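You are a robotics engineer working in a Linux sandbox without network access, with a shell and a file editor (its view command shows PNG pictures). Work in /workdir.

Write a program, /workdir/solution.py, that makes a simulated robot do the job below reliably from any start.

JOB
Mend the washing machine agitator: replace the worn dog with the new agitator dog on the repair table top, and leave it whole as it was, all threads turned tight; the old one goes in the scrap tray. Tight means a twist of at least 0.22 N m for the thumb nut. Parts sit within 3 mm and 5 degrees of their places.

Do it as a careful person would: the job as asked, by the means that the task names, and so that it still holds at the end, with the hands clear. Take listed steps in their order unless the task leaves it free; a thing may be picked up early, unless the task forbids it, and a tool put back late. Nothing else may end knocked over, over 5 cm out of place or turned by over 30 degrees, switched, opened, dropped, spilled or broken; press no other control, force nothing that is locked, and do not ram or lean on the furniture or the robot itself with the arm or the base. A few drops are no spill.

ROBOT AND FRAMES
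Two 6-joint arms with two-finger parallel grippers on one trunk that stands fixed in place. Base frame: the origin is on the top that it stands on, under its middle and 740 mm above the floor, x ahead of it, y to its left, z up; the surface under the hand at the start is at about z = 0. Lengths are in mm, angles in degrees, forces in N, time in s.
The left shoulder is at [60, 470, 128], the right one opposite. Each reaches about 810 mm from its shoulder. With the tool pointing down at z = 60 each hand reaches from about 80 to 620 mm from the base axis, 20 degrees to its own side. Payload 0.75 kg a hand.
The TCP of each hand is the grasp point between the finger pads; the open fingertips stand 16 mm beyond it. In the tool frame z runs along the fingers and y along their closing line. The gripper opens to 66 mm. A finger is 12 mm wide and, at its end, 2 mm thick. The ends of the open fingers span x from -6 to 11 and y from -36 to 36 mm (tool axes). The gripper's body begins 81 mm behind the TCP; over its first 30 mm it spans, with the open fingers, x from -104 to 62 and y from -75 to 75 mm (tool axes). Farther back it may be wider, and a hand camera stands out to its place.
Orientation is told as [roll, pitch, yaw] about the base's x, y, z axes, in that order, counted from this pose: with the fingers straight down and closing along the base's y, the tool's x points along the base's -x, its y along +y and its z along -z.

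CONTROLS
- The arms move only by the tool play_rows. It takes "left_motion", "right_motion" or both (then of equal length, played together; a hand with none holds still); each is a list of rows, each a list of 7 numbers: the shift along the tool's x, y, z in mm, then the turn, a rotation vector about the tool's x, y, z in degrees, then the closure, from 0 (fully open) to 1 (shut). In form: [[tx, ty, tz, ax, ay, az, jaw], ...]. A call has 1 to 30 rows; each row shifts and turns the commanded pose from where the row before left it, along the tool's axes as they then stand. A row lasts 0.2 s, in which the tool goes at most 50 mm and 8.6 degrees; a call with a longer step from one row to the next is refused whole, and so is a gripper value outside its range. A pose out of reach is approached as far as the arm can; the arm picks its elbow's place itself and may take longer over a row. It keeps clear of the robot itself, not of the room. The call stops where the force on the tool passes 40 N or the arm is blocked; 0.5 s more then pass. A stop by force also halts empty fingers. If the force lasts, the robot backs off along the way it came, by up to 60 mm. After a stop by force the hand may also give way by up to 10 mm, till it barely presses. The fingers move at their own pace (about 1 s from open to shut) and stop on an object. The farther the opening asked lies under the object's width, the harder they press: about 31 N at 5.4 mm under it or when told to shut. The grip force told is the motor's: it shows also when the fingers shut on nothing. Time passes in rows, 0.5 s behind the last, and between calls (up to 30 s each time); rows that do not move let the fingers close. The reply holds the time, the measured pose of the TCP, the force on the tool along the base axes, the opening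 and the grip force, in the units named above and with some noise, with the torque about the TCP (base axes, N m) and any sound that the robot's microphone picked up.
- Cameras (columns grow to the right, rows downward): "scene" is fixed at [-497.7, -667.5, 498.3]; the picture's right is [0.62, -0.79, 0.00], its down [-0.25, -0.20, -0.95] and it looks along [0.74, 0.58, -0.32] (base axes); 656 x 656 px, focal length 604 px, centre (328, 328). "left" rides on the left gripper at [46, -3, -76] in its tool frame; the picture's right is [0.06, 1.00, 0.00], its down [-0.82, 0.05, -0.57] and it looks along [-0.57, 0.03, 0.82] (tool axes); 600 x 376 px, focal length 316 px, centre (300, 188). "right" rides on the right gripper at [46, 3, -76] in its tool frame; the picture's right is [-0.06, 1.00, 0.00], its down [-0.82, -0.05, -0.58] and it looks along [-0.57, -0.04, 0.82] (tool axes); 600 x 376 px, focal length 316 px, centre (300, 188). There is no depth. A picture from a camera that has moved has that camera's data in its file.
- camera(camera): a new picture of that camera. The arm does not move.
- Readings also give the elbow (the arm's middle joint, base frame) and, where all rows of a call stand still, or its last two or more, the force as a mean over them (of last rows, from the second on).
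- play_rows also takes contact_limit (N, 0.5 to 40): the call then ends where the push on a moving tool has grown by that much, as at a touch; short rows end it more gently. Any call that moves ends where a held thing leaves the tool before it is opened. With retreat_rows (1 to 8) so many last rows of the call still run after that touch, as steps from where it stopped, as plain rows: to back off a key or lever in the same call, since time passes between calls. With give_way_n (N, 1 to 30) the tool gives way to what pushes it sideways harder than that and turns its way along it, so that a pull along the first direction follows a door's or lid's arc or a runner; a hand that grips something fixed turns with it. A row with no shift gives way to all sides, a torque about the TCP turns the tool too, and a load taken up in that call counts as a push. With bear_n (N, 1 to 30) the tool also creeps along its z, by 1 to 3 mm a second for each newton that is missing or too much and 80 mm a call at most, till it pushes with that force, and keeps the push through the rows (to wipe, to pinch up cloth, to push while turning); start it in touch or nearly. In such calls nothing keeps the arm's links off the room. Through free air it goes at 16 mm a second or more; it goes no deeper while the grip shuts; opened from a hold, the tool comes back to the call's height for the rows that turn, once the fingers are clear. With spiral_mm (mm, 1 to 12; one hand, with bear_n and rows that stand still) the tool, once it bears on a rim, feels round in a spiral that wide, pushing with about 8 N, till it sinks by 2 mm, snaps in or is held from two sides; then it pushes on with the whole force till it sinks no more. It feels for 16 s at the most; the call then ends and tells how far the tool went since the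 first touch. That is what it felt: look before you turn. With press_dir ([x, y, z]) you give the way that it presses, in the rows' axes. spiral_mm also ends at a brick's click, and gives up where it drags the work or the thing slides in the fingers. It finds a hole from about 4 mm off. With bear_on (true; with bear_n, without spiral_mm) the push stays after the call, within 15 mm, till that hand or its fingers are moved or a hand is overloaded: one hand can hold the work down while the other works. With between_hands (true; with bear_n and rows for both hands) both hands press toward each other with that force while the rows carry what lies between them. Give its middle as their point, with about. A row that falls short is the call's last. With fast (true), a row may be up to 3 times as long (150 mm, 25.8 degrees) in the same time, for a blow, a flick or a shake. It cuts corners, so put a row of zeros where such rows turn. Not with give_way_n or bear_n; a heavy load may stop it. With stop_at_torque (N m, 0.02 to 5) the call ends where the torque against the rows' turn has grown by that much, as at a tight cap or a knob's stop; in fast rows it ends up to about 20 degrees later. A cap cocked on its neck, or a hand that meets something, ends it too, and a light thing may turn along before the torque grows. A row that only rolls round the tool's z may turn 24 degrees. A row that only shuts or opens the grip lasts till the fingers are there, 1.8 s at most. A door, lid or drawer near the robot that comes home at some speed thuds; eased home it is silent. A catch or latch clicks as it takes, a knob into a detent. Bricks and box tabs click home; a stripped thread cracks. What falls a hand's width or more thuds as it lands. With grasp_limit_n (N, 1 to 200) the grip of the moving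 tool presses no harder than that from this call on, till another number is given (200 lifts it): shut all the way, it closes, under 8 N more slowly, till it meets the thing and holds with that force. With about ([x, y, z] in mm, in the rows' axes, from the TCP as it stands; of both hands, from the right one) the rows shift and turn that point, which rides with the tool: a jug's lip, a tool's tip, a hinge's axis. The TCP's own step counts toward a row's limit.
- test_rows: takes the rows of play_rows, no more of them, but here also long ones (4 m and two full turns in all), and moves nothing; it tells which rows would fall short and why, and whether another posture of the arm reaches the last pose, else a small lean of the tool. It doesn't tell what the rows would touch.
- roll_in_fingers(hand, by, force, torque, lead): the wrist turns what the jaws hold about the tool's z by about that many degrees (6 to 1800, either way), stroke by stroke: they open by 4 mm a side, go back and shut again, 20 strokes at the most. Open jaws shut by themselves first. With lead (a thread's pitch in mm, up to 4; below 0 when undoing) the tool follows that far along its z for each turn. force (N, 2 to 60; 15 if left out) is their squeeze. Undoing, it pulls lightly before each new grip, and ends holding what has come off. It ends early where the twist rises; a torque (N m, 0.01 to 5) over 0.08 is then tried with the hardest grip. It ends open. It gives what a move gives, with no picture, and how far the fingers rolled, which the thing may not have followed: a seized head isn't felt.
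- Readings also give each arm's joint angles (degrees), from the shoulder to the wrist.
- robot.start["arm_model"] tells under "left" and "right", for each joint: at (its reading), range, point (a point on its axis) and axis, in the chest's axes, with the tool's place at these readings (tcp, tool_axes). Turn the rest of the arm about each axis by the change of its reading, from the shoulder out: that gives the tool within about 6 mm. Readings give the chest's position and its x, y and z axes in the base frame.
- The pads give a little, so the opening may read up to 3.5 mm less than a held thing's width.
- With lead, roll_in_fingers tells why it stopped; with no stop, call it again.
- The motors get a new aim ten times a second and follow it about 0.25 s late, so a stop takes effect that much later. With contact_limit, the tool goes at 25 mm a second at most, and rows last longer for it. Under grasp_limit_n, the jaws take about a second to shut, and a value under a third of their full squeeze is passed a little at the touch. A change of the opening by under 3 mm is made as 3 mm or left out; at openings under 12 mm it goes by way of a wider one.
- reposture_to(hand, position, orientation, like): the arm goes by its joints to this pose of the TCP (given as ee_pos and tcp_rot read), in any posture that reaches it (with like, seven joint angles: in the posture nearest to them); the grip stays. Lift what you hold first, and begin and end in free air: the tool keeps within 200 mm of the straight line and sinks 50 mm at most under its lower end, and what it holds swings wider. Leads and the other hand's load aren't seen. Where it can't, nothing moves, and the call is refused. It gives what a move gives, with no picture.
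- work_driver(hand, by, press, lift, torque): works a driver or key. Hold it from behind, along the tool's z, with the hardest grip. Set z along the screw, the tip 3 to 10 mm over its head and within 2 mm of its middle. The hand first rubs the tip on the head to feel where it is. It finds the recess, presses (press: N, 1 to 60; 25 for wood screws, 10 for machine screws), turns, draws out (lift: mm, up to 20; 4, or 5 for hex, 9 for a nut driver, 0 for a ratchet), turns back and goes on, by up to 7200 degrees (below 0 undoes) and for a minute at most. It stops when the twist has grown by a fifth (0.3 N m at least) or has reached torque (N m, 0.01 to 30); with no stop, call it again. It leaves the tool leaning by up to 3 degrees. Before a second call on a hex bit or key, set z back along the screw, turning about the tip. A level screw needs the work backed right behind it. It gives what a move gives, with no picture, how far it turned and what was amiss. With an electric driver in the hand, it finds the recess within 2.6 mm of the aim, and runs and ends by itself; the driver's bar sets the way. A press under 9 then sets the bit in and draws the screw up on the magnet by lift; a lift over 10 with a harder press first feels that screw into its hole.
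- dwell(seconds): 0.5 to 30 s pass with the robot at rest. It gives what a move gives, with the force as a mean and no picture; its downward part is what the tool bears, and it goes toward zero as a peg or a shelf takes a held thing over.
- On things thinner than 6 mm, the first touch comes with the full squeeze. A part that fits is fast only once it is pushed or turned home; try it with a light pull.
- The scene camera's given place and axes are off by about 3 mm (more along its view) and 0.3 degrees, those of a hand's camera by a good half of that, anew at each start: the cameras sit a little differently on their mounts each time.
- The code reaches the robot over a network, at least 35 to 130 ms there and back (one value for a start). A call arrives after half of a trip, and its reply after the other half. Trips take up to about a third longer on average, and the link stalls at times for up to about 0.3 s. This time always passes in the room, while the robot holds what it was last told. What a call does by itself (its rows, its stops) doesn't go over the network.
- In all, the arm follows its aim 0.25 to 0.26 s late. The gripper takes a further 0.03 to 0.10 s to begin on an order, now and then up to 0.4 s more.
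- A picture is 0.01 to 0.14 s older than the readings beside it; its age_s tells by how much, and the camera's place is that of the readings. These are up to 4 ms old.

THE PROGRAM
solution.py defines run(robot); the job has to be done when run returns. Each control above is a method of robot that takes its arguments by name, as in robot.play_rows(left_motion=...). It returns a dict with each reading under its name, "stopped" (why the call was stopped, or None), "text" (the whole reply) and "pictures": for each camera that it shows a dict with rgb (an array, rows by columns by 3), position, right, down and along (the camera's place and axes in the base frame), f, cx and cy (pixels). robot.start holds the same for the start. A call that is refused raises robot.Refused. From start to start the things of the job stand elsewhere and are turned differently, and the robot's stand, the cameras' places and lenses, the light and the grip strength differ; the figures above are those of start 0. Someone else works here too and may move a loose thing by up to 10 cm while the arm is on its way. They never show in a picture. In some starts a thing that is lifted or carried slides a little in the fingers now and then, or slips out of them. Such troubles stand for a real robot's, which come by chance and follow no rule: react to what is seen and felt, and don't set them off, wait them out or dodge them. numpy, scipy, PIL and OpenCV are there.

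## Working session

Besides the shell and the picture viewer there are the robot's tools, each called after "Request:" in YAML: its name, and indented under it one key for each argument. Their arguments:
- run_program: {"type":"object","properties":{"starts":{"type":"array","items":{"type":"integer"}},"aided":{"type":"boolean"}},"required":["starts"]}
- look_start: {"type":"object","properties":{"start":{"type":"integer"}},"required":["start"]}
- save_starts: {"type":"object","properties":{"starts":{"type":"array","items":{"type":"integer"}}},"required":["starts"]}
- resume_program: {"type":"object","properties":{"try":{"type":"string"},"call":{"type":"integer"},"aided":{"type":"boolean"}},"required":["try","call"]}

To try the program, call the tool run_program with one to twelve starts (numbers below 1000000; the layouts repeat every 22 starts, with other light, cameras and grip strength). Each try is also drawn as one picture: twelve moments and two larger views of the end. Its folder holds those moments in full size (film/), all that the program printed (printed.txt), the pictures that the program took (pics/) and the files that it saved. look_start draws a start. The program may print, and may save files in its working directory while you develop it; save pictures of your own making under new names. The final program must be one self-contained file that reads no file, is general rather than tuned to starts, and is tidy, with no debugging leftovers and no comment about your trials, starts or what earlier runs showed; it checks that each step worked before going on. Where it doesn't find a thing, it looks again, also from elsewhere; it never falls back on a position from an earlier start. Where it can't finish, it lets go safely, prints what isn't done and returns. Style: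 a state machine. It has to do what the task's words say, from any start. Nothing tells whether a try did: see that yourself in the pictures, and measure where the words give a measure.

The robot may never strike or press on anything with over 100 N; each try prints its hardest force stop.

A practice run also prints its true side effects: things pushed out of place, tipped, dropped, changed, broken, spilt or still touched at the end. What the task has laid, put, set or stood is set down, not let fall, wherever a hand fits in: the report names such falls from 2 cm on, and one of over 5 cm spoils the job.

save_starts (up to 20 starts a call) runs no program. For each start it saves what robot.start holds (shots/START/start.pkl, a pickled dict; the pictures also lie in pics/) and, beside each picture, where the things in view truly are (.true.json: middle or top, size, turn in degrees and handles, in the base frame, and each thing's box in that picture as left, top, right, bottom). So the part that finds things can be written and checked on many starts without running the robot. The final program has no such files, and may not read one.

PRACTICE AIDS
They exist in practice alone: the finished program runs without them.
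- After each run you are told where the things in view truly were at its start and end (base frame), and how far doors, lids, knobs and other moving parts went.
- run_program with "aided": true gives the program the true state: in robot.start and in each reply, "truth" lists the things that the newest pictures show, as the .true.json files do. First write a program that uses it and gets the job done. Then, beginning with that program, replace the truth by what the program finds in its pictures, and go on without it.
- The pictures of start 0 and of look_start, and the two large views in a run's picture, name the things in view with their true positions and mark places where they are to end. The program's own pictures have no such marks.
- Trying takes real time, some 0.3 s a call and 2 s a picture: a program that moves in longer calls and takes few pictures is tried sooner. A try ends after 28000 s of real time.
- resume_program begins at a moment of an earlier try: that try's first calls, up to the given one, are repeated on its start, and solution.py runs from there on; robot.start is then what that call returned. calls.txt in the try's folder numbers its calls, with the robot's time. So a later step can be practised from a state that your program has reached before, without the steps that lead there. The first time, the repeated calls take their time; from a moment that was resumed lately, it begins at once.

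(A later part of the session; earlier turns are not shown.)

Request:
run_program:
  starts: [10,9]
  aided: true

```text
start 10: the program ran to its end; ended at 1984 s after 828 calls; force stops 0; side effects: none; picture: runs/024_start10/film.png
truly, at the start (base frame, mm): agitator base middle [204.0, 224.0, 105.0], turned -54.0 degrees; thrust ring middle [204.0, 224.0, 57.0], turned -54.0 degrees; agitator dog middle [171.0, -53.0, 11.0], turned -124.0 degrees; auger sleeve middle [204.0, 224.0, 108.0], turned -54.0 degrees; retainer plate middle [204.0, 224.0, 166.0], turned -54.0 degrees; softener cup middle [204.0, 224.0, 198.0], turned -54.0 degrees; scrap top [279.0, 531.0, 4.0], turned -90.0 degrees; scrap tray middle [279.0, 531.0, 11.0], turned -90.0 degrees
truly, at the end (base frame, mm): agitator base middle [197.0, 231.0, 105.0], turned -54.0 degrees; thrust ring middle [197.0, 231.0, 58.0], turned -54.0 degrees; dog carrier middle [198.0, 231.0, 113.0], turned -54.0 degrees; agitator dog middle [214.0, 208.0, 123.0], turned -54.0 degrees; agitator dog middle [220.0, 247.0, 123.0], turned 36.0 degrees; agitator dog middle [181.0, 253.0, 123.0], turned 126.0 degrees; agitator dog middle [171.0, -53.0, 11.0], turned -124.0 degrees; auger sleeve middle [411.0, 347.0, 48.0], turned 5.0 degrees; retainer plate middle [237.0, 398.0, 10.0], turned 71.0 degrees; thumb nut middle [512.0, 598.0, 9.0], turned 130.0 degrees; softener cup middle [437.0, 524.0, 37.0], turned 6.0 degrees; worn dog middle [284.0, 530.0, 15.0], turned 179.0 degrees; scrap top [279.0, 531.0, 4.0], turned -90.0 degrees; scrap tray middle [279.0, 531.0, 11.0], turned -90.0 degrees
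While trying to find the things on the table: the new dog cannot be found.
While trying to find the things on the table: the new dog cannot be found.
While trying to find the things on the table: the new dog cannot be found.
While trying to find the things on the table: the new dog cannot be found.
While trying to find the things on the table: the new dog cannot be found.
While trying to set in the new dog: the new dog is not where it was.
While trying to set in the new dog: the new dog is not where it was.
While trying to set in the new dog: the new dog is not where it was.
While trying to set in the new dog: the new dog is not where it was.
While trying to set in the new dog: the new dog is not where it was.
While trying to set in the new dog: the new dog is not where it was.
Not done: set in the new dog; put on the sleeve; put on the retainer; screw the nut tight; press on the cup; slide the agitator back.

start 9: the program ran to its end; ended at 286 s after 125 calls; force stops 7, the hardest at 56 N; side effects: ag cup is still touched; picture: runs/024_start9/film.png
truly, at the start (base frame, mm): agitator base middle [197.0, -115.0, 105.0], turned -95.0 degrees; thrust ring middle [197.0, -115.0, 57.0], turned -95.0 degrees; agitator dog middle [200.0, -362.0, 11.0], turned -146.0 degrees; auger sleeve middle [197.0, -115.0, 108.0], turned -95.0 degrees; retainer plate middle [197.0, -115.0, 166.0], turned -95.0 degrees; softener cup middle [197.0, -115.0, 198.0], turned -95.0 degrees; scrap top [212.0, 225.0, 4.0], turned -107.0 degrees; leaflet middle [443.0, -407.0, 133.0], turned -87.0 degrees; washer parts box middle [530.0, 420.0, 40.0], turned -78.0 degrees; scrap tray middle [212.0, 225.0, 11.0], turned -107.0 degrees
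truly, at the end (base frame, mm): agitator base middle [264.0, -467.0, 238.0], turned -156.0 degrees; thrust ring middle [264.0, -467.0, 191.0], turned -156.0 degrees; agitator dog middle [200.0, -362.0, 11.0], turned -146.0 degrees; auger sleeve middle [264.0, -467.0, 241.0], turned -156.0 degrees; retainer plate middle [264.0, -467.0, 299.0], turned -156.0 degrees; softener cup middle [264.0, -467.0, 331.0], turned -157.0 degrees; scrap top [212.0, 225.0, 4.0], turned -107.0 degrees; leaflet middle [510.0, -430.0, 133.0], turned -105.0 degrees; scrap tray middle [212.0, 225.0, 11.0], turned -107.0 degrees
While trying to take off the cup: the right arm was stopped: stopped in row 10 (right hand): the force on the tool passed its limit at 45 N (the readings are from after the stop); the commanded pose is now the measured one.
While trying to take off the cup: the right arm was stopped: stopped in row 3 (right hand): the force on the tool passed its limit at 51 N (the readings are from after the stop); the commanded pose is now the measured one.
While trying to take off the cup: the right arm was stopped: stopped in row 3 (right hand): the force on the tool passed its limit at 51 N (the readings are from after the stop); the commanded pose is now the measured one.
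While trying to take off the cup: the right arm was stopped: stopped in row 3 (right hand): the force on the tool passed its limit at 56 N (the readings are from after the stop); the commanded pose is now the measured one.
While trying to take off the cup: the right arm was stopped: stopped in row 4 (right hand): the force on the tool passed its limit at 54 N (the readings are from after the stop); the commanded pose is now the measured one.
While trying to take off the cup: the right arm was stopped: stopped in row 4 (right hand): the force on the tool passed its limit at 54 N (the readings are from after the stop); the commanded pose is now the measured one.
Not done: take off the cup; unscrew the nut; take off the retainer; take off the sleeve; put the worn dog in the scrap tray; set in the new dog; put on the sleeve; put on the retainer; screw the nut tight; press on the cup; slide the agitator back.
```

```bash
cd /workdir; cut -c1-210 runs/024_start9/out.txt | grep -v " fly " | sed -n 14,100p
```

```text
[27 t51 r64]  add  -> False right (199.4,-114.3,0.0|-0.0,0.0) T(197,-115,0|-95,0)  
[27 t51 r64]  add  -> False left (199.4,-114.3,0.0|-0.0,0.0) T(197,-115,0|-95,0)  
[27 t51 r64]  add  -> False right (199.4,-114.3,0.0|-0.0,0.0) T(197,-115,0|-95,0)  
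[27 t51 r64]  add  -> False left (199.4,-114.3,0.0|-0.0,0.0) T(197,-115,0|-95,0)  
[27 t51 r64]  add  -> False left (199.4,-114.3,0.0|-0.0,0.0) T(197,-115,0|-95,0)  
[27 t51 r64]  add  -> False left (199.4,-114.3,0.0|-0.0,0.0) T(197,-115,0|-95,0)  
[29 t60 r74]  add  -> True right (197.0,-115.2,0.0|-0.0,0.0) T(197,-115,0|-95,0) #12 e0.70 c0.69 all[0.69, 0.7] [-0.33 -0.22  0.31  0.74  0.18 -3.34  2.91 -0.18 -1.05  0.09 -0.15 -0.02]
[31 t66 r81]  add  -> True right (196.3,-115.6,0.0|-0.0,0.0) T(197,-115,0|-95,0) #13 e0.98 c0.89 all[0.98, 0.98] [-0.31 -0.38  0.43  0.73  0.2  -3.35  2.95 -0.16 -1.1   0.07 -0.17 -0.02]
[34 t75 r90]  add  -> True right (196.5,-115.7,0.0|-0.0,0.0) T(197,-115,0|-95,0) #14 e0.71 c0.69 all[0.6, 0.71] [-0.3  -0.32  0.44  0.7   0.17 -3.39  2.85 -0.35 -1.42  0.05 -0.14 -0.02]
[37 t86 r101]  add  -> True right (197.0,-115.0,0.0|-0.0,0.0) T(197,-115,0|-95,0) #15 e0.74 c0.71 all[0.74, 0.74] [-0.33 -0.34  0.85  0.7  -0.25 -3.52  2.56 -0.52 -3.29  0.04 -0.12 -0.02]
[40 t96 r112]  add  -> True left (199.1,-116.0,0.0|-0.0,0.0) T(197,-115,0|-95,0) #16 e0.76 c0.62 all[0.76, 0.76] [ 0.11 -0.42 -0.2  -0.76 -1.22  1.75  0.64 -0.51 -0.08  0.21 -0.01  0.01]
[42 t104 r120]  add  -> True left (199.6,-116.2,0.0|-0.0,0.0) T(197,-115,0|-95,0) #17 e0.74 c0.65 all[0.74, 0.74] [ 0.23 -0.66  0.02 -0.84 -1.31  1.75  0.57 -0.21  0.07  0.25  0.04  0.01]
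[44 t107 r124]  add  -> True left (198.7,-115.8,0.0|-0.0,0.0) T(197,-115,0|-95,0) #18 e0.83 c0.73 all[0.83, 0.83] [ 0.07 -0.89  0.55 -0.83 -1.74  1.7   1.09 -0.21 -1.27  0.27  0.08  0.01]
[47 t115 r135]  add  -> True left (200.1,-116.4,0.0|-0.0,0.0) T(197,-115,0|-95,0) #19 e0.74 c0.57 all[0.74, 0.74] [ 0.17 -0.63  0.27 -0.83 -1.68  1.75  1.38 -0.27 -1.36  0.25  0.07  0.01]
[47 t115 r135]  locate leaflet
[50 t128 r150]   sight  leaflet (440.0,-400.0,0.0|-90.0,0.0) 117.0 -> True (443.4,-412.7,-0.2|-88.1,0.0) T(443,-407,0|-87,0) #20 e0.57 c0.74 all[0.57]
[50 t128 r150]  locate scrap tray
[53 t139 r163]   sight  scrap tray (216.2,227.5,0.0|90.0,0.0) 44.5 -> False None T(212,225,0|-107,0) #21 e0.38 c0.78 all[0.38]
[55 t146 r170]   sight  scrap tray (216.2,227.5,0.0|90.0,0.0) 44.5 -> False None T(212,225,0|-107,0) #22 e0.44 c0.78 all[0.44]
[58 t158 r182]   sight  scrap tray (232.5,260.0,0.0|60.0,0.0) 44.5 -> True (221.3,226.8,0.8|73.5,0.0) T(212,225,0|-107,0) #23 e0.60 c0.66 all[0.6]
[58 t158 r182]  locate new dog
[62 t170 r196]   sight  new dog (204.0,-360.0,0.0|-0.0,0.0) 18.0 -> True (199.5,-363.6,1.3|-145.3,0.0) T(200,-362,0|-146,0) #24 e0.80 c0.52 all[0.37, 0.39, 0.8, 0.8]
[62 t170 r201]  workplace  -> right (210.1,-196.4,0.0|-0.0,0.0) sleeve(240.0,-600.0,0.0|-120.0,0.0) cup(415.0,-100.0,0.0|-0.0,0.0) retainer(265.0,-450.0,0.0|-0.0,0.0) nut(265.0,25.0,0.0|-0.0,0.0)
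[62 t170 r201] slide_out 
[62 t170 r201]  slide (210.1,-196.4,0.0|-0.0,0.0) 5.0
[62 t170 r201]   approach cup 
[63 t176 r206]    grip 54.0 -> 54.0 (191.9,-370.1,140.3|40.0,0.3)
[65 t181 r211]    sight  agitator (200.1,-116.4,0.0|-0.0,0.0) 10.0 -> True (199.9,-116.2,-0.1|-0.0,0.0) T(197,-115,0|-95,0) #25 e0.79 c0.33 all[0.79]
[66 t183 r213]    settle (201.0,-117.3,259.8|135.0,10.0) 1.5 3.0 -> [-0.11  0.42 -0.74  0.01  0.   -0.12]
[70 t186 r216]    lower (201.0,-117.3,231.8|135.0,10.0) 7.0 -> 0.1 at (201.0,-117.6,231.9|135.2,10.0) F 1.8
[71 t186 r217]    sight  agitator (199.9,-116.2,-0.1|-0.0,0.0) 10.0 -> True (199.8,-116.9,1.1|-0.0,0.0) T(197,-115,0|-95,0) #26 e0.74 c0.32 all[0.74]
[72 t188 r218]    settle (200.9,-118.0,233.0|135.0,10.0) 0.7 -> [ 0.13  0.14  0.53  0.28 -0.29  0.15]
[73 t189 r220]     >> heard: pop
[73 t189 r220]    grip 0.0 -> 28.1 (200.3,-118.6,233.5|135.2,10.0)
[79 t197 r241]    >> heard: snap
[79 t197 r241]   press_cup right -> -0.7 F 13.4
[79 t197 r241]   release right
[81 t199 r246]    grip 54.0 -> 54.2 (207.4,-198.9,232.8|136.7,11.1)
[83 t202 r249]   sight  agitator (208.6,-196.4,1.1|-0.0,0.0) 10.0 -> True (207.2,-194.8,-0.7|-0.0,0.0) T(205,-193,0|-94,0) #27 e0.83 c0.32 all[0.83]
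[84 t203 r250]  grip 66.0 -> 66.1 (207.2,-198.3,294.8|136.5,11.1)
[86 t206 r254]  add  -> True right (207.6,-194.7,0.0|-0.0,0.0) T(205,-193,0|-94,0) #28 e0.74 c0.67 all[0.55, 0.74] [-0.8  -0.34  0.83  0.67 -0.22 -3.5   2.51 -0.46 -3.37  0.05 -0.11 -0.02]
[88 t212 r263]  add  -> True right (207.4,-194.6,0.0|-0.0,0.0) T(205,-193,0|-94,0) #29 e0.74 c0.74 all[0.55, 0.74] [-0.77 -0.32  0.83  0.66 -0.2  -3.5   2.58 -0.43 -3.36  0.05 -0.12 -0.02]
[91 t224 r276]  add  -> True right (207.4,-194.6,0.0|-0.0,0.0) T(205,-193,0|-94,0) #30 e0.74 c0.70 all[0.74, 0.74] [-0.76 -0.31  0.82  0.66 -0.19 -3.51  2.63 -0.46 -3.38  0.04 -0.14 -0.02]
[94 t235 r290]  add  -> False right (207.4,-194.6,0.0|-0.0,0.0) T(205,-193,0|-94,0)  
[94 t235 r290]  add  -> False right (207.4,-194.6,0.0|-0.0,0.0) T(205,-193,0|-94,0)  
[96 t239 r296]  add  -> False right (207.4,-194.6,0.0|-0.0,0.0) T(205,-193,0|-94,0)  
[96 t239 r296]  add  -> False right (207.4,-194.6,0.0|-0.0,0.0) T(205,-193,0|-94,0)  
[98 t243 r302]  add  -> False right (207.4,-194.6,0.0|-0.0,0.0) T(205,-193,0|-94,0)  
[98 t243 r302]  add  -> False right (207.4,-194.6,0.0|-0.0,0.0) T(205,-193,0|-94,0)  
[100 t247 r308]  add  -> False right (207.4,-194.6,0.0|-0.0,0.0) T(205,-193,0|-94,0)  
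[100 t247 r308]  add  -> False right (207.4,-194.6,0.0|-0.0,0.0) T(205,-193,0|-94,0)  
[100 t247 r308] take_off cup
[100 t247 r308]  approach cup 
[101 t248 r310]   grip 54.0 -> 54.0 (208.0,-194.4,286.6|-155.3,0.3)
[103 t254 r317]   sight  agitator (207.4,-194.6,0.0|-0.0,0.0) 10.0 -> True (207.0,-194.1,-0.3|-0.0,0.0) T(205,-193,0|-94,0) #35 e0.94 c0.45 all[0.94]
[104 t256 r320]   settle (207.0,-194.1,259.7|60.0,0.0) 1.5 3.0 -> [ 0.89  0.56 -0.41 -0.01 -0.09  0.  ]
[108 t259 r324]   lower (207.0,-194.1,231.7|60.0,0.0) 7.0 -> 1.0 at (206.7,-193.2,232.7|60.0,0.2) F 2.8
[109 t259 r325]   sight  agitator (207.0,-194.1,-0.3|-0.0,0.0) 10.0 -> True (206.8,-194.8,0.4|-0.0,0.0) T(205,-193,0|-94,0) #36 e0.87 c0.43 all[0.87]
[111 t262 r329]   settle (206.8,-194.8,232.4|60.0,0.0) 0.7 -> [-0.08 -0.08 -0.4  -0.17  0.02  0.05]
[112 t263 r332]   grip 0.0 -> 28.6 (206.1,-194.4,231.8|60.0,0.2)
[112 t263 r332]  lift right
[115 t267 r347]   behold cup change [-1.33 -0.03  0.1   0.01 -1.01  0.  ] hold [-1.48 -0.03 70.5 ] (204.6,-196.9,211.6|0.3,1.1) T(203,-195,210|-93,1) #37 e0.88 c0.72 all[0.88]
[115 t267 r347]  set_down right (415.0,-100.0,0.0|-0.0,0.0)
[117 t273 r367]    >> stopped in row 10 (right hand): the force on the tool passed its limit at 45 N (the readings are from after the stop); the commanded pose is now the measured one
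[117 t273 r367] !! While trying to take off the cup: the right arm was stopped: stopped in row 10 (right hand): the force on the tool passed its limit at 45 N (the readings are from after the stop); the command
[117 t273 r367] recover 
[117 t273 r367]  set_down right (390.0,-100.0,0.0|-0.0,0.0)
[118 t274 r372]    >> stopped in row 3 (right hand): the force on the tool passed its limit at 51 N (the readings are from after the stop); the commanded pose is now the measured one
[118 t274 r372] !! While trying to take off the cup: the right arm was stopped: stopped in row 3 (right hand): the force on the tool passed its limit at 51 N (the readings are from after the stop); the commande
[118 t274 r372] recover 
[118 t274 r372]  set_down right (390.0,-100.0,0.0|-0.0,0.0)
[119 t275 r378]    >> stopped in row 3 (right hand): the force on the tool passed its limit at 51 N (the readings are from after the stop); the commanded pose is now the measured one
[119 t275 r378] !! While trying to take off the cup: the right arm was stopped: stopped in row 3 (right hand): the force on the tool passed its limit at 51 N (the readings are from after the stop); the commande
[119 t275 r378] recover 
[119 t275 r378]  set_down right (390.0,-100.0,0.0|-0.0,0.0)
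[120 t276 r383]    >> stopped in row 3 (right hand): the force on the tool passed its limit at 56 N (the readings are from after the stop); the commanded pose is now the measured one
[120 t276 r383] !! While trying to take off the cup: the right arm was stopped: stopped in row 3 (right hand): the force on the tool passed its limit at 56 N (the readings are from after the stop); the commande
[120 t276 r383] recover 
[120 t276 r383]  set_down right (390.0,-100.0,0.0|-0.0,0.0)
[121 t278 r390]    >> stopped in row 4 (right hand): the force on the tool passed its limit at 54 N (the readings are from after the stop); the commanded pose is now the measured one
[121 t278 r390] !! While trying to take off the cup: the right arm was stopped: stopped in row 4 (right hand): the force on the tool passed its limit at 54 N (the readings are from after the stop); the commande
[121 t278 r390] recover 
[121 t278 r390]  set_down right (390.0,-100.0,0.0|-0.0,0.0)
[122 t279 r395]    >> stopped in row 4 (right hand): the force on the tool passed its limit at 54 N (the readings are from after the stop); the commanded pose is now the measured one
[122 t279 r395] !! While trying to take off the cup: the right arm was stopped: stopped in row 4 (right hand): the force on the tool passed its limit at 54 N (the readings are from after the stop); the commande
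[122 t279 r395] withdraw 
[122 t279 r395]  set_down right (390.0,-100.0,0.0|-0.0,0.0)
```

```bash
cd /workdir && wc -l src/*.py tools/*.py && cat tools/mk.sh && cat src/a_geometry.py src/b_kinematics.py
```

```text
   115 src/a_geometry.py
    43 src/b_kinematics.py
   142 src/c_shapes.py
   178 src/d_vision.py
   181 src/e_arm.py
    57 src/f_calibration.py
   331 src/g_room.py
   140 src/h_scout.py
   183 src/i_fitter.py
   215 src/j_job.py
    94 tools/arm3.py
    17 tools/crop.py
    32 tools/dev.py
    11 tools/e1.py
    23 tools/e10.py
    29 tools/e11.py
    24 tools/e12.py
    29 tools/e13.py
    16 tools/e14.py
     7 tools/e15.py
    17 tools/e16.py
    25 tools/e2.py
    24 tools/e3.py
    15 tools/e4.py
    16 tools/e5.py
    16 tools/e6.py
    10 tools/e7.py
    22 tools/e8.py
    23 tools/e9.py
    82 tools/fit1.py
    83 tools/hooks.py
    41 tools/kin3.py
    47 tools/lib0.py
    84 tools/lib1.py
   123 tools/lib2.py
   135 tools/lib3.py
    16 tools/mont.py
    14 tools/plot.py
     2 tools/s0.py
    14 tools/s1.py
    45 tools/vis1.py
  2721 total
#!/bin/bash
# usage: mk.sh [extra files]
cd /workdir; python3 - "$@" <<'PY'
import glob,sys
parts=[open(f).read().strip('\n') for f in sorted(glob.glob('src/[a-z]_*.py'))+sys.argv[1:]]
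open('solution.py','w').write('\n\n\n'.join(parts)+'\n')
PY
python3 -m py_compile solution.py && wc -l solution.py
"""Replace the worn dog of a washing machine agitator.

The arms calibrate themselves on the agitator, slide it to where a hand can work straight down on it, take it
apart, change the dog, put it together and slide it back. Lengths are in mm and angles in degrees.
"""
import collections
import contextlib
import copy
import enum
import functools
import itertools

import cv2
import numpy as np
from scipy.optimize import least_squares
from scipy.spatial import cKDTree
from scipy.spatial.transform import Rotation

inv, norm = np.linalg.inv, np.linalg.norm


class Failure(Exception):
    """The job cannot go on."""


class Blocked(Failure):
    """An arm cannot get where it is to go."""


class Lost(Failure):
    """A thing is not where it should be."""

    def __init__(self, thing, trouble):
        super().__init__(f'the {thing.name} {trouble}')
        self.thing = thing


# ---------------------------------------------------------------- poses (4 x 4 matrices, or stacks of them)

def shift(x=0., y=0., z=0.):
    place = np.stack(np.broadcast_arrays(x, y, z), -1)
    pose = np.zeros(place.shape[:-1] + (4, 4)) + np.eye(4)
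    pose[..., :3, 3] = place
    return pose


def turn(axis, angle):
    angle, i, j = np.radians(angle), (axis + 1) % 3, (axis + 2) % 3
    pose = np.zeros(np.shape(angle) + (4, 4)) + np.eye(4)
    pose[..., i, i] = pose[..., j, j] = np.cos(angle)
    pose[..., j, i], pose[..., i, j] = np.sin(angle), -np.sin(angle)
    return pose


def twist(step):
    """The pose made of a shift and a rotation vector."""
    step = np.array(step, float)
    pose = shift(step[..., 0], step[..., 1], step[..., 2])
    pose[..., :3, :3] = Rotation.from_rotvec(step[..., 3:], degrees=True).as_matrix()
    return pose


def untwist(pose):
    return np.concatenate([pose[..., :3, 3], Rotation.from_matrix(pose[..., :3, :3]).as_rotvec(degrees=True)], -1)


def nudge(pose, step):
    """The pose shifted along the base axes and turned about its own origin."""
    moved = twist(step) @ pose
    moved[..., :3, 3] = pose[:3, 3] + np.asarray(step)[..., :3]
    return moved


def offset(pose, origin):
    """The step that nudges origin onto pose."""
    return np.concatenate([(pose - origin)[..., :3, 3], untwist(pose @ inv(origin))[..., 3:]], -1)


def carry(pose, points):
    return np.asarray(points) @ np.swapaxes(pose[..., :3, :3], -1, -2) + pose[..., None, :3, 3]


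def upright(x, y, z=0., yaw=0.):
    return shift(x, y, z) @ turn(2, yaw)


def yaw_of(pose):
    return np.degrees(np.arctan2(-pose[..., 0, 1], pose[..., 1, 1]))


def tilt_of(pose):
    return np.degrees(np.arccos(np.clip(pose[..., 2, 2], -1, 1)))


def apart(pose, other):
    return norm(pose[..., :2, 3] - other[..., :2, 3], axis=-1)


def lattice(*axes):
    """All combinations of the values on the axes, one to a row."""
    return np.stack(np.meshgrid(*axes, indexing='ij'), -1).reshape(-1, len(axes)).astype(float)


def span(reach, step):
    return np.arange(-int(reach / step), int(reach / step) + 1) * step


def spread(rows, count):
    """At most count of the rows, evenly picked."""
    return rows[np.linspace(0, len(rows) - 1, min(len(rows), count)).astype(int)]


def shifts(across, step, up=0., rise=1.):
    """A grid of steps without a turn."""
    return lattice(span(across, step), span(across, step), span(up, rise), [0], [0], [0])
# ---------------------------------------------------------------- arm kinematics, counted from the shoulder

UPPER_ARM, FOREARM, HAND = np.array([59.5, 0, 300]), 300., 199.7
DOWN = np.diag([-1., 1, -1, 1])


def links(joints):
    """The poses of elbow, wrist and tool."""
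    q = np.moveaxis(np.asarray(joints), -1, 0)
    elbow = turn(2, q[0]) @ turn(1, q[1]) @ shift(*UPPER_ARM) @ turn(1, q[2])
    wrist = elbow @ shift(z=FOREARM) @ turn(2, q[3]) @ turn(1, q[4])
    return elbow, wrist, wrist @ turn(2, q[5]) @ shift(z=HAND)


def posture(tool):
    """The joint angles, elbow up, for a pose of the tool; not a number where it is out of reach."""
    wrist = tool[..., :3, 3] - HAND * tool[..., :3, 2]
    upper, reach = norm(UPPER_ARM), norm(wrist, axis=-1)
    slope = np.arctan2(np.hypot(wrist[..., 0], wrist[..., 1]), wrist[..., 2])
    with np.errstate(invalid='ignore'):
        at_shoulder = np.arccos((upper ** 2 + reach ** 2 - FOREARM ** 2) / (2 * upper * reach))
        at_wrist = np.arccos((FOREARM ** 2 + reach ** 2 - upper ** 2) / (2 * FOREARM * reach))
    q1 = np.arctan2(wrist[..., 1], wrist[..., 0])
    q2 = slope - at_shoulder - np.arctan2(UPPER_ARM[0], UPPER_ARM[2])
    rest = turn(1, -np.degrees(slope + at_wrist)) @ turn(2, -np.degrees(q1)) @ tool
    q4 = np.arctan2(rest[..., 1, 2], rest[..., 0, 2])
    q5 = np.arccos(np.clip(rest[..., 2, 2], -1, 1))
    q6 = np.arctan2(rest[..., 2, 1], -rest[..., 2, 0])
    return np.degrees(np.stack([q1, q2, slope + at_wrist - q2, q4, q5, q6], -1))


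def weight(joints):
    """The torque (N m) of the arm's own weight on each joint."""
    elbow, wrist, tool = links(joints)
    at_elbow, at_wrist = elbow[..., :3, 3], wrist[..., :3, 3]
    hand = 0.7 * ((tool @ [-8, 0, -105, 1])[..., :3] - at_wrist) + 5.64 * wrist[..., :3, 2]
    forearm = hand + 1.32 * (at_wrist - at_elbow)
    loads = [(elbow, 1, forearm + 2.14 * at_elbow), (elbow, 1, forearm), (elbow, 2, hand), (wrist, 1, hand),
             (tool, 2, hand)]
    torques = [9.81e-3 * np.cross(lever, link[..., :3, axis])[..., 2] for link, axis, lever in loads]
    return np.stack([np.zeros_like(torques[0]), *torques], -1)
```

```bash
cd /workdir && cat src/c_shapes.py src/d_vision.py
```

```text
# ---------------------------------------------------------------- shapes of the parts

WOOD, PALE, SLATE, BLUE, RED, YELLOW, BROWN, STEEL = range(8)


class Shape:
    """What a camera sees of a thing: points on its edges (with their directions), points on its skin (with their
    colours), and the rings (inner and outer radius, bottom, top) and boxes that hide what lies behind them."""

    def __init__(self, edges=(), skin=(), rings=(), boxes=()):
        self.edges, self.skin = np.reshape(edges, (-1, 6)), np.reshape(skin, (-1, 4))
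        self.rings, self.boxes = np.reshape(rings, (-1, 4)), list(boxes)

    def __add__(self, other):
        return Shape(np.r_[self.edges, other.edges], np.r_[self.skin, other.skin], np.r_[self.rings, other.rings],
                     self.boxes + other.boxes)

    def at(self, pose):
        """The shape moved within its assembly; rings stay on the axis."""
        edges = np.c_[carry(pose, self.edges[:, :3]), self.edges[:, 3:] @ pose[:3, :3].T]
        return Shape(edges, np.c_[carry(pose, self.skin[:, :3]), self.skin[:, 3]],
                     self.rings + np.array([0, 0, 1, 1]) * pose[2, 3],
                     [(inward @ inv(pose), low, high) for inward, low, high in self.boxes])

    def hides(self, points, eye, skin=0.5):
        ray = eye - points + 1e-6
        hidden = np.zeros(len(points), bool)
        nearest = -(points[:, :2] * ray[:, :2]).sum(1) / (ray[:, :2] ** 2).sum(1)

        def radius(t):
            return norm(points[:, :2] + t[:, None] * ray[:, :2], axis=1)

        for inner, outer, bottom, top in self.rings:
            enter, leave = np.sort(np.clip(([[bottom + skin], [top - skin]] - points[:, 2]) / ray[:, 2], 0, 1), 0)
            hidden |= ((leave > enter) & (radius(np.clip(nearest, enter, leave)) < outer - skin)
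                       & (np.maximum(radius(enter), radius(leave)) > inner + skin))
        for inward, low, high in self.boxes:
            ends = (np.array([low + skin, high - skin])[:, None] - carry(inward, points)) / (ray @ inward[:3, :3].T)
            hidden |= ends.max(0).min(1).clip(None, 1) > ends.min(0).max(1).clip(0)
        return hidden

    def distance(self, points):
        """How far the points lie outside the rings and boxes."""
        radius, z = np.hypot(points[..., 0], points[..., 1]), points[..., 2]
        gaps = [np.stack([radius - outer, z - top]) for _, outer, _, top in self.rings]
        for inward, low, high in self.boxes:
            inside = carry(inward, points)
            gaps.append(np.moveaxis(np.maximum(low - inside, inside - high), -1, 0))
        return np.min([norm(gap.clip(0), axis=0) + gap.max(0).clip(None, 0) for gap in gaps], 0)

    def outline(self, eye):
        """The edges, with the lines along which the eye grazes the round sides."""
        edges, bearing = [self.edges], np.arctan2(eye[1], eye[0])
        for _, radius, bottom, top in self.rings:
            if top - bottom > 10 and norm(eye[:2]) > 1.2 * radius:
                for angle in bearing + np.array([-1, 1]) * np.arccos(radius / norm(eye[:2])):
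                    x, y = radius * np.cos(angle), radius * np.sin(angle)
                    edges.append(lines((x, y, bottom), (x, y, top), step=3).edges)
        return np.vstack(edges)


def circle(radius, z, step=2.5):
    angle = np.linspace(0, 2 * np.pi, int(np.clip(2 * np.pi * radius / step, 16, 160)), endpoint=False)
    cos, sin = np.cos(angle), np.sin(angle)
    return np.c_[radius * cos, radius * sin, z + 0 * cos, -sin, cos, 0 * cos]


def lines(*corners, step=1.5):
    edges = []
    for start, end in zip(np.array(corners[:-1], float), np.array(corners[1:], float)):
        length = norm(end - start)
        count = int(np.clip(round(length / step), 1, 20))
        edges += [[*(start + (end - start) * (i + 0.5) / count), *(end - start) / length] for i in range(count)]
    return Shape(edges)


def painted(tone, points):
    return Shape(skin=np.c_[points[:, :3], np.full(len(points), tone)])


def lathe(tone, rings, circles):
    """A round part: its solid rings, and the circles (radius, height) that show as edges."""
    skin = []
    for inner, outer, bottom, top in rings:
        rim = min(2., (outer - inner) / 2)
        skin += [circle(radius, top, 12) for radius in (inner + rim, outer - rim)]
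        skin += [circle(outer, z, 12) for z in np.arange(bottom + 3, top - 2, 12)]
    return Shape(np.vstack([circle(*c) for c in circles]), rings=rings) + painted(tone, np.vstack(skin))


def block(x, y, bottom, top):
    """A solid box between the bounds on x and y."""
    return Shape(boxes=[(np.eye(4), np.array([x[0], y[0], bottom]), np.array([x[1], y[1], top]))])


def frame(x, y, z):
    """The edges of a level rectangle."""
    return lines(*[(x[i], y[j], z) for i, j in ((0, 0), (1, 0), (1, 1), (0, 1), (0, 0))])


def dog(tone, tooth):
    """Its three teeth point along x."""
    teeth = [corner for y in (-9, -3, 3) for corner in ((5.7, y), (5.7 + tooth, y + 5))]
    skin = lattice(np.linspace(-6.9, 5.6, 5), np.linspace(-8.9, 8.9, 6), np.linspace(1, 21.9, 6))
    return sum([lines(*[(x, y, 22) for x, y in [(-7, -9), *teeth, (5.7, 9), (-7, 9), (-7, -9)]]),
                lines((5.7, -9, 0), (-7, -9, 0), (-7, 9, 0), (5.7, 9, 0)),
                *[lines((x, y, 9), (x, y, 22), step=2.5) for x, y in teeth[1:]],
                *[lines((-7, y, 0), (-7, y, 22), step=2.5) for y in (-9, 9)]],
               block((-7, 5.7), (-9, 9), 0, 22) + painted(tone, skin))


def fourfold(shape):
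    return sum((shape.at(turn(2, angle)) for angle in (90, 180, 270)), shape)


CUP = lathe(BLUE, [(38, 42, 0, 51.5), (0, 38, 20, 41.4), (0, 15.2, 41.4, 70), (0, 12, 70, 73)],
            [(42, 51.4), (38, 51.8), (15.2, 69.9), (12.1, 73), (15.2, 41.4), (42, 0)])
NUT = lathe(RED, [(4.2, 16.5, 0, 18)], [(16.4, 17.6), (4.2, 18), (16.5, 1)])
RETAINER = lathe(SLATE, [(4.4, 45, 0, 5.2), (32.9, 37.1, 5.2, 12), (4.4, 20.1, 5.2, 20)],
                 [(45, 5.2), (32.9, 12.7), (37.1, 11.2), (20.1, 20), (4.35, 20)])
SLEEVE = lathe(PALE, [(15.8, 24, 81, 96), (15.8, 45, 70, 80.5), (41, 45, 0, 70)],
               [(24, 96), (15.8, 96), (43, 81.6), (45, 79.3), (45, 0)])
NEW_DOG, WORN_DOG = dog(YELLOW, 4.3), dog(BROWN, 1.3)
BASE = lathe(PALE, [(0, 110, 0, 6), (0, 47, 6, 55), (40, 48, 55, 60), (0, 40.4, 60, 107)],
             [(110, 6), (110, 0), (48, 60), (48, 55)])
STUD = Shape(rings=[(0, 5.5, 112, 156), (0, 4, 156, 189), (0, 3, 189, 210)])
DISC = lathe(SLATE, [(0, 38.4, 107, 112)], [(38.4, 112)])
POCKET = (lines((8, -9.9, 5.7), (-8, -9.9, 5.7), (-8, 9.9, 5.7), (8, 9.9, 5.7))
          + lines((8, -12.6, 5.7), (-10.7, -12.6, 5.7), (-10.7, 12.6, 5.7), (8, 12.6, 5.7))
          + frame((8, 10.4), (-10, 10), 4))
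POCKETS = upright(0, 0, 112, np.arange(4) * 90) @ shift(27.35)
CARRIER = sum((NEW_DOG.at(pocket) for pocket in POCKETS[1:]), DISC + STUD + fourfold(POCKET.at(POCKETS[0])))
TRAY = (frame((-65, 65), (-50, 50), 22) + frame((-55, 55), (-40, 40), 4) + block((-58, 58), (-43, 43), 0, 3)
        + painted(STEEL, lattice(span(48, 12), span(33, 11), [4]))
        + painted(WOOD, np.vstack([lattice(span(60, 20), [-75, 75], [0]), lattice([-90, 90], span(40, 20), [0])])))
BOARD = (frame((-210, 210), (0, 295), 0) + block((-210, 210), (0, 295), -60, 0)
         + painted(PALE, lattice(span(195, 39), np.linspace(12, 280, 8), [0])))
LEAFLET = (BOARD.at(shift(y=-96) @ turn(0, 64))
           + painted(WOOD, lattice(span(200, 40), [-112, -135], [0]))
           + painted(WOOD, lattice([-260, -230, 230, 260], [-90, -60, -30], [0])))
FIXTURES = [(Shape(rings=[(0, 48, 0, 75)]) + block((-22, 22), (-22, 22), 0, 900).at(shift(z=70) @ turn(1, -17)),
             shift()), *[(Shape(rings=[(0, 105, 0, 25), (0, 70, 0, 90)]), shift(60, y)) for y in (-470, 470)]]
# ---------------------------------------------------------------- finding shapes in pictures

Fit = collections.namedtuple('Fit', 'pose edges colour information')
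NO_FIT = Fit(None, 0., -1., None)


def ramp(value, zero, one):
    return np.clip((value - zero) / (one - zero), 0, 1)


# How well a pixel suits each tone, from its warmth, redness and lightness beyond those of the table top.
TONES = {
    WOOD: lambda warm, red, light: ramp(warm, -0.26, -0.02) * ramp(warm, 0.45, 0.3) * ramp(red, 0.22, 0.14),
    PALE: lambda warm, red, light: ramp(warm, -0.02, -0.26) * ramp(warm, -0.65, -0.45) * ramp(light, -1.1, -0.7),
    SLATE: lambda warm, red, light: ramp(warm, -0.25, -0.4) * ramp(warm, -1.2, -0.9) * ramp(light, 0.1, -0.15),
    BLUE: lambda warm, red, light: ramp(warm, -0.45, -0.7),
    RED: lambda warm, red, light: ramp(red, 0.4, 0.6),
    YELLOW: lambda warm, red, light: ramp(warm - 2 * red, 0.45, 0.7),
    BROWN: lambda warm, red, light: ramp(red, 0.03, 0.12) * ramp(red, 0.6, 0.45) * ramp(light, -0.1, -0.35),
    STEEL: lambda warm, red, light: ramp(warm, -0.02, -0.26) * ramp(warm, -0.7, -0.5) + ramp(red, 0.15, 0.3)}


class View:
    """A picture from a hand's camera. Its pose follows the arm's calibration."""

    def __init__(self, arm, picture):
        self.arm, self.rgb = arm, picture['rgb']
        self.focal, self.centre = picture['f'], np.array([picture['cx'], picture['cy']]) - 0.5
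        self.joints = posture(inv(arm.shoulder) @ camera_pose(picture) @ inv(arm.mount))
        self.place()
        covered = np.pad(np.zeros(np.subtract(self.rgb.shape[:2], 2), np.uint8), 1, constant_values=1)
        for side in (1, -1):
            corners = self.pixels((FINGER + [0, arm.gap / 2, 0]) * [1, side, 1], self.tool)
            cv2.fillConvexPoly(covered, cv2.convexHull(corners.astype(np.int32)), 1)
        self.clear = 1 - cv2.dilate(covered, np.ones((7, 7))).astype(np.float32)
        red, green, blue = np.moveaxis(np.log(cv2.GaussianBlur(self.rgb.astype(np.float32), (0, 0), 1) + 6), -1, 0)
        self.hues = np.stack([red - blue, red - green, green], -1)
        level = cv2.GaussianBlur(np.sqrt(self.rgb.astype(np.float32) + 4) * 16, (0, 0), 0.7)
        level = 0.55 * level + 0.45 * level.mean(2, keepdims=True)
        across, down = (cv2.Scharr(level, -1, *order) / 32 for order in ((1, 0), (0, 1)))
        self.slopes = np.stack([(across * across).mean(2), (across * down).mean(2), (down * down).mean(2)], -1)

    def place(self):
        self.tool = self.arm.tool(self.joints)
        self.pose = self.tool @ self.arm.eye

    def pixels(self, points, pose=np.eye(4)):
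        seen = carry(inv(self.pose) @ pose, points)
        return seen[..., :2] / np.maximum(seen[..., 2:], 1) * self.focal + self.centre

    @staticmethod
    def sample(image, pixels, method=cv2.INTER_LINEAR):
        pixels = np.clip(pixels, -9, 2000).astype(np.float32)
        return cv2.remap(image, pixels[..., 0], pixels[..., 1], method)

    def eye(self, pose):
        return (inv(pose) @ self.pose)[:3, 3]

    def grain(self, shape, pose):
        """The length of a pixel at the shape."""
        return norm(self.eye(pose) - shape.skin[:, :3].mean(0)) / self.focal

    @functools.lru_cache(8)
    def tone(self, tone):
        """From -1 to 1, how well each pixel suits the tone; 0 where it is covered, or dark and dull."""
        warm, red, light = np.moveaxis(self.hues - self.arm.wood, -1, 0)
        known = self.clear * np.maximum(ramp(light, -1.45, -1.05), ramp(abs(warm + 0.3), 0.35, 0.55))
        return (2 * np.minimum(TONES[tone](warm, red, light), 1) - 1) * known

    @functools.lru_cache(4)
    def blurred(self, blur):
        return cv2.GaussianBlur(self.slopes, (0, 0), blur) if blur else self.slopes

    def contrast(self, pixels, normals, blur=0.):
        """How steeply the picture changes along the normals, from 0 to 1."""
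        method = cv2.INTER_LINEAR if blur else cv2.INTER_CUBIC
        xx, xy, yy = np.moveaxis(self.sample(self.blurred(blur), pixels, method), -1, 0)
        x, y = normals[..., 0], normals[..., 1]
        slope = np.sqrt(np.maximum(xx * x * x + 2 * xy * x * y + yy * y * y, 0))
        return slope / (slope + 4 * (1 + blur) ** 0.5)

    def open_to(self, points, pose, blockers):
        """Which of the points no other shape hides."""
        seen = np.ones(len(points), bool)
        for shape, place in blockers:
            seen &= ~shape.hides(carry(inv(place) @ pose, points), self.eye(place), -0.5)
        return seen

    def edges(self, shape, pose, blockers=(), covered_too=False):
        """The points of the edges in view, and the edges' normals in the picture."""
        eye = self.eye(pose)
        edges = shape.outline(eye)
        pixels = self.pixels(edges[:, :3], pose)
        along = self.pixels(edges[:, :3] + edges[:, 3:], pose) - pixels
        seen = self.open_to(edges[:, :3], pose, blockers) & ~shape.hides(edges[:, :3], eye)
        seen &= covered_too | (self.sample(self.clear, pixels[None])[0] > 0.9)
        normals = along[:, ::-1] * [1, -1] / (norm(along, axis=1, keepdims=True) + 1e-9)
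        return edges[seen, :3], normals[seen]

    def colour(self, shape, poses, like=None, blockers=()):
        """For each pose, from -1 to 1, how well the skin's colours agree; what cannot be seen counts 0.
        Only that skin counts which faces the camera at the pose like."""
        skin, total = shape.skin, np.zeros(len(poses))
        if like is not None:
            skin = skin[~shape.hides(skin[:, :3], self.eye(like)) & self.open_to(skin[:, :3], like, blockers)]
        tones, counts = np.unique(skin[:, 3], return_counts=True)
        for tone, share in zip(tones, counts ** 0.5 / sum(counts ** 0.5)):
            points = spread(skin[skin[:, 3] == tone, :3], 1 + int(120 * share))
            for first in range(0, len(poses), 4000):
                part = slice(first, first + 4000)
                total[part] += share * self.sample(self.tone(tone), self.pixels(points, poses[part])).mean(1)
        return total

    def scores(self, shape, poses, like, blur, blockers=()):
        """For each pose, how well edges and colours agree with the picture."""
        points, normals = (spread(rows, 240) for rows in self.edges(shape, like, blockers, covered_too=True))
        score = 0.15 * self.colour(shape, poses, like, blockers)
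        for first in range(0, len(poses) if len(points) else 0, 4000):
            part = slice(first, first + 4000)
            pixels = self.pixels(points, poses[part])
            clear = self.sample(self.clear, pixels)
            score[part] += ((self.contrast(pixels, normals, blur) - 0.2) * clear).sum(1) / np.sqrt(
                len(points) * np.maximum(clear.sum(1), 1))
        return score

    def search(self, shape, pose, steps, blur, blockers=(), yaws=(0,)):
        """The best of the poses that the turns about its own axis and the steps lead to."""
        starts = pose @ turn(2, yaws)
        scores = np.array([self.scores(shape, nudge(start, steps), start, blur, blockers) for start in starts])
        start, step = np.unravel_index(scores.argmax(), scores.shape)
        return nudge(starts[start], steps[step])

    def measure(self, pixels, normals, window):
        """How far along each normal the nearest clear edge lies, and its merit (0 where there is none)."""
        walk = span(window + 1, 0.5)
        profile = self.contrast(pixels[:, None] + normals[:, None] * walk[:, None], normals[:, None])
        before, here, after, walk = profile[:, :-2], profile[:, 1:-1], profile[:, 2:], walk[1:-1]
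        merit = here * ((here >= before) & (here > after) & (here > 0.22)) * np.exp(-(walk / window) ** 2 / 2)
        peak = np.arange(len(pixels)), merit.argmax(1)
        bend = np.minimum(before - 2 * here + after, -1e-6)[peak]
        return walk[peak[1]] + np.clip((before - after)[peak] / bend / 4, -0.5, 0.5), merit[peak]

    def refine(self, shape, pose, expected, slack, blockers=(), windows=(3, 2.5, 2, 1.5, 1.5), axes=np.eye(4)):
        """Draws the edges onto the picture's. slack is how far, along and about the axes, the pose may lie from the
        expected one. The fit tells the share of the edges found and the picture's information on the pose."""
        prior = np.kron(np.eye(2), axes[:3, :3]) / slack
        prior = prior @ prior.T
        for window in windows:
            points, normals = self.edges(shape, pose, blockers)
            if len(points) < 25:
                return NO_FIT
            pixels = self.pixels(points, pose)
            miss, merit = self.measure(pixels, normals, window)
            rates = ((self.pixels(points, nudge(pose, np.eye(6) * 0.01)) - pixels) * normals).sum(2).T / 0.01
            step = np.zeros(6)
            for _ in range(4):
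                trust = merit / (1 + ((miss - rates @ step) / (window / 3)) ** 2) * 400 / max(len(points), 100)
                information = rates.T @ (rates * trust[:, None])
                step = np.linalg.solve(information + prior, rates.T @ (trust * miss) - prior @ offset(pose, expected))
            pose = nudge(pose, step)
        found = np.mean((merit > 0) & (abs(miss - rates @ step) < 0.9))
        return Fit(pose, found, self.colour(shape, pose[None], pose, blockers)[0], information)


    def find(self, shape, pose, reach, twirl, blockers):
        """Fits an upright shape that stands within reach of the pose, turned by twirl at most."""
        grain, height = self.grain(shape, pose), pose[2, 3]
        step = max(reach / 6, 2 * grain)
        pose = self.search(shape, pose, shifts(reach, step), step / grain / 2, blockers, span(twirl, 7.5))
        while step > 1.5 * grain:
            step, twirl = step / 2, min(twirl, 4)
            pose = self.search(shape, pose, shifts(3 * step, step, 2, 2), step / grain / 2, blockers, span(twirl, 2))
        expected = shift(z=height - pose[2, 3]) @ pose
        return self.refine(shape, pose, expected, (10, 10, 1, 0.2, 0.2, 0.1 + twirl), blockers)

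    def shows(self, points, blockers):
        """Which of the points lie in the picture, with nothing in front of them."""
        return self.open_to(points, shift(), blockers) & (self.sample(self.clear, self.pixels(points)[None])[0] > 0.9)
```

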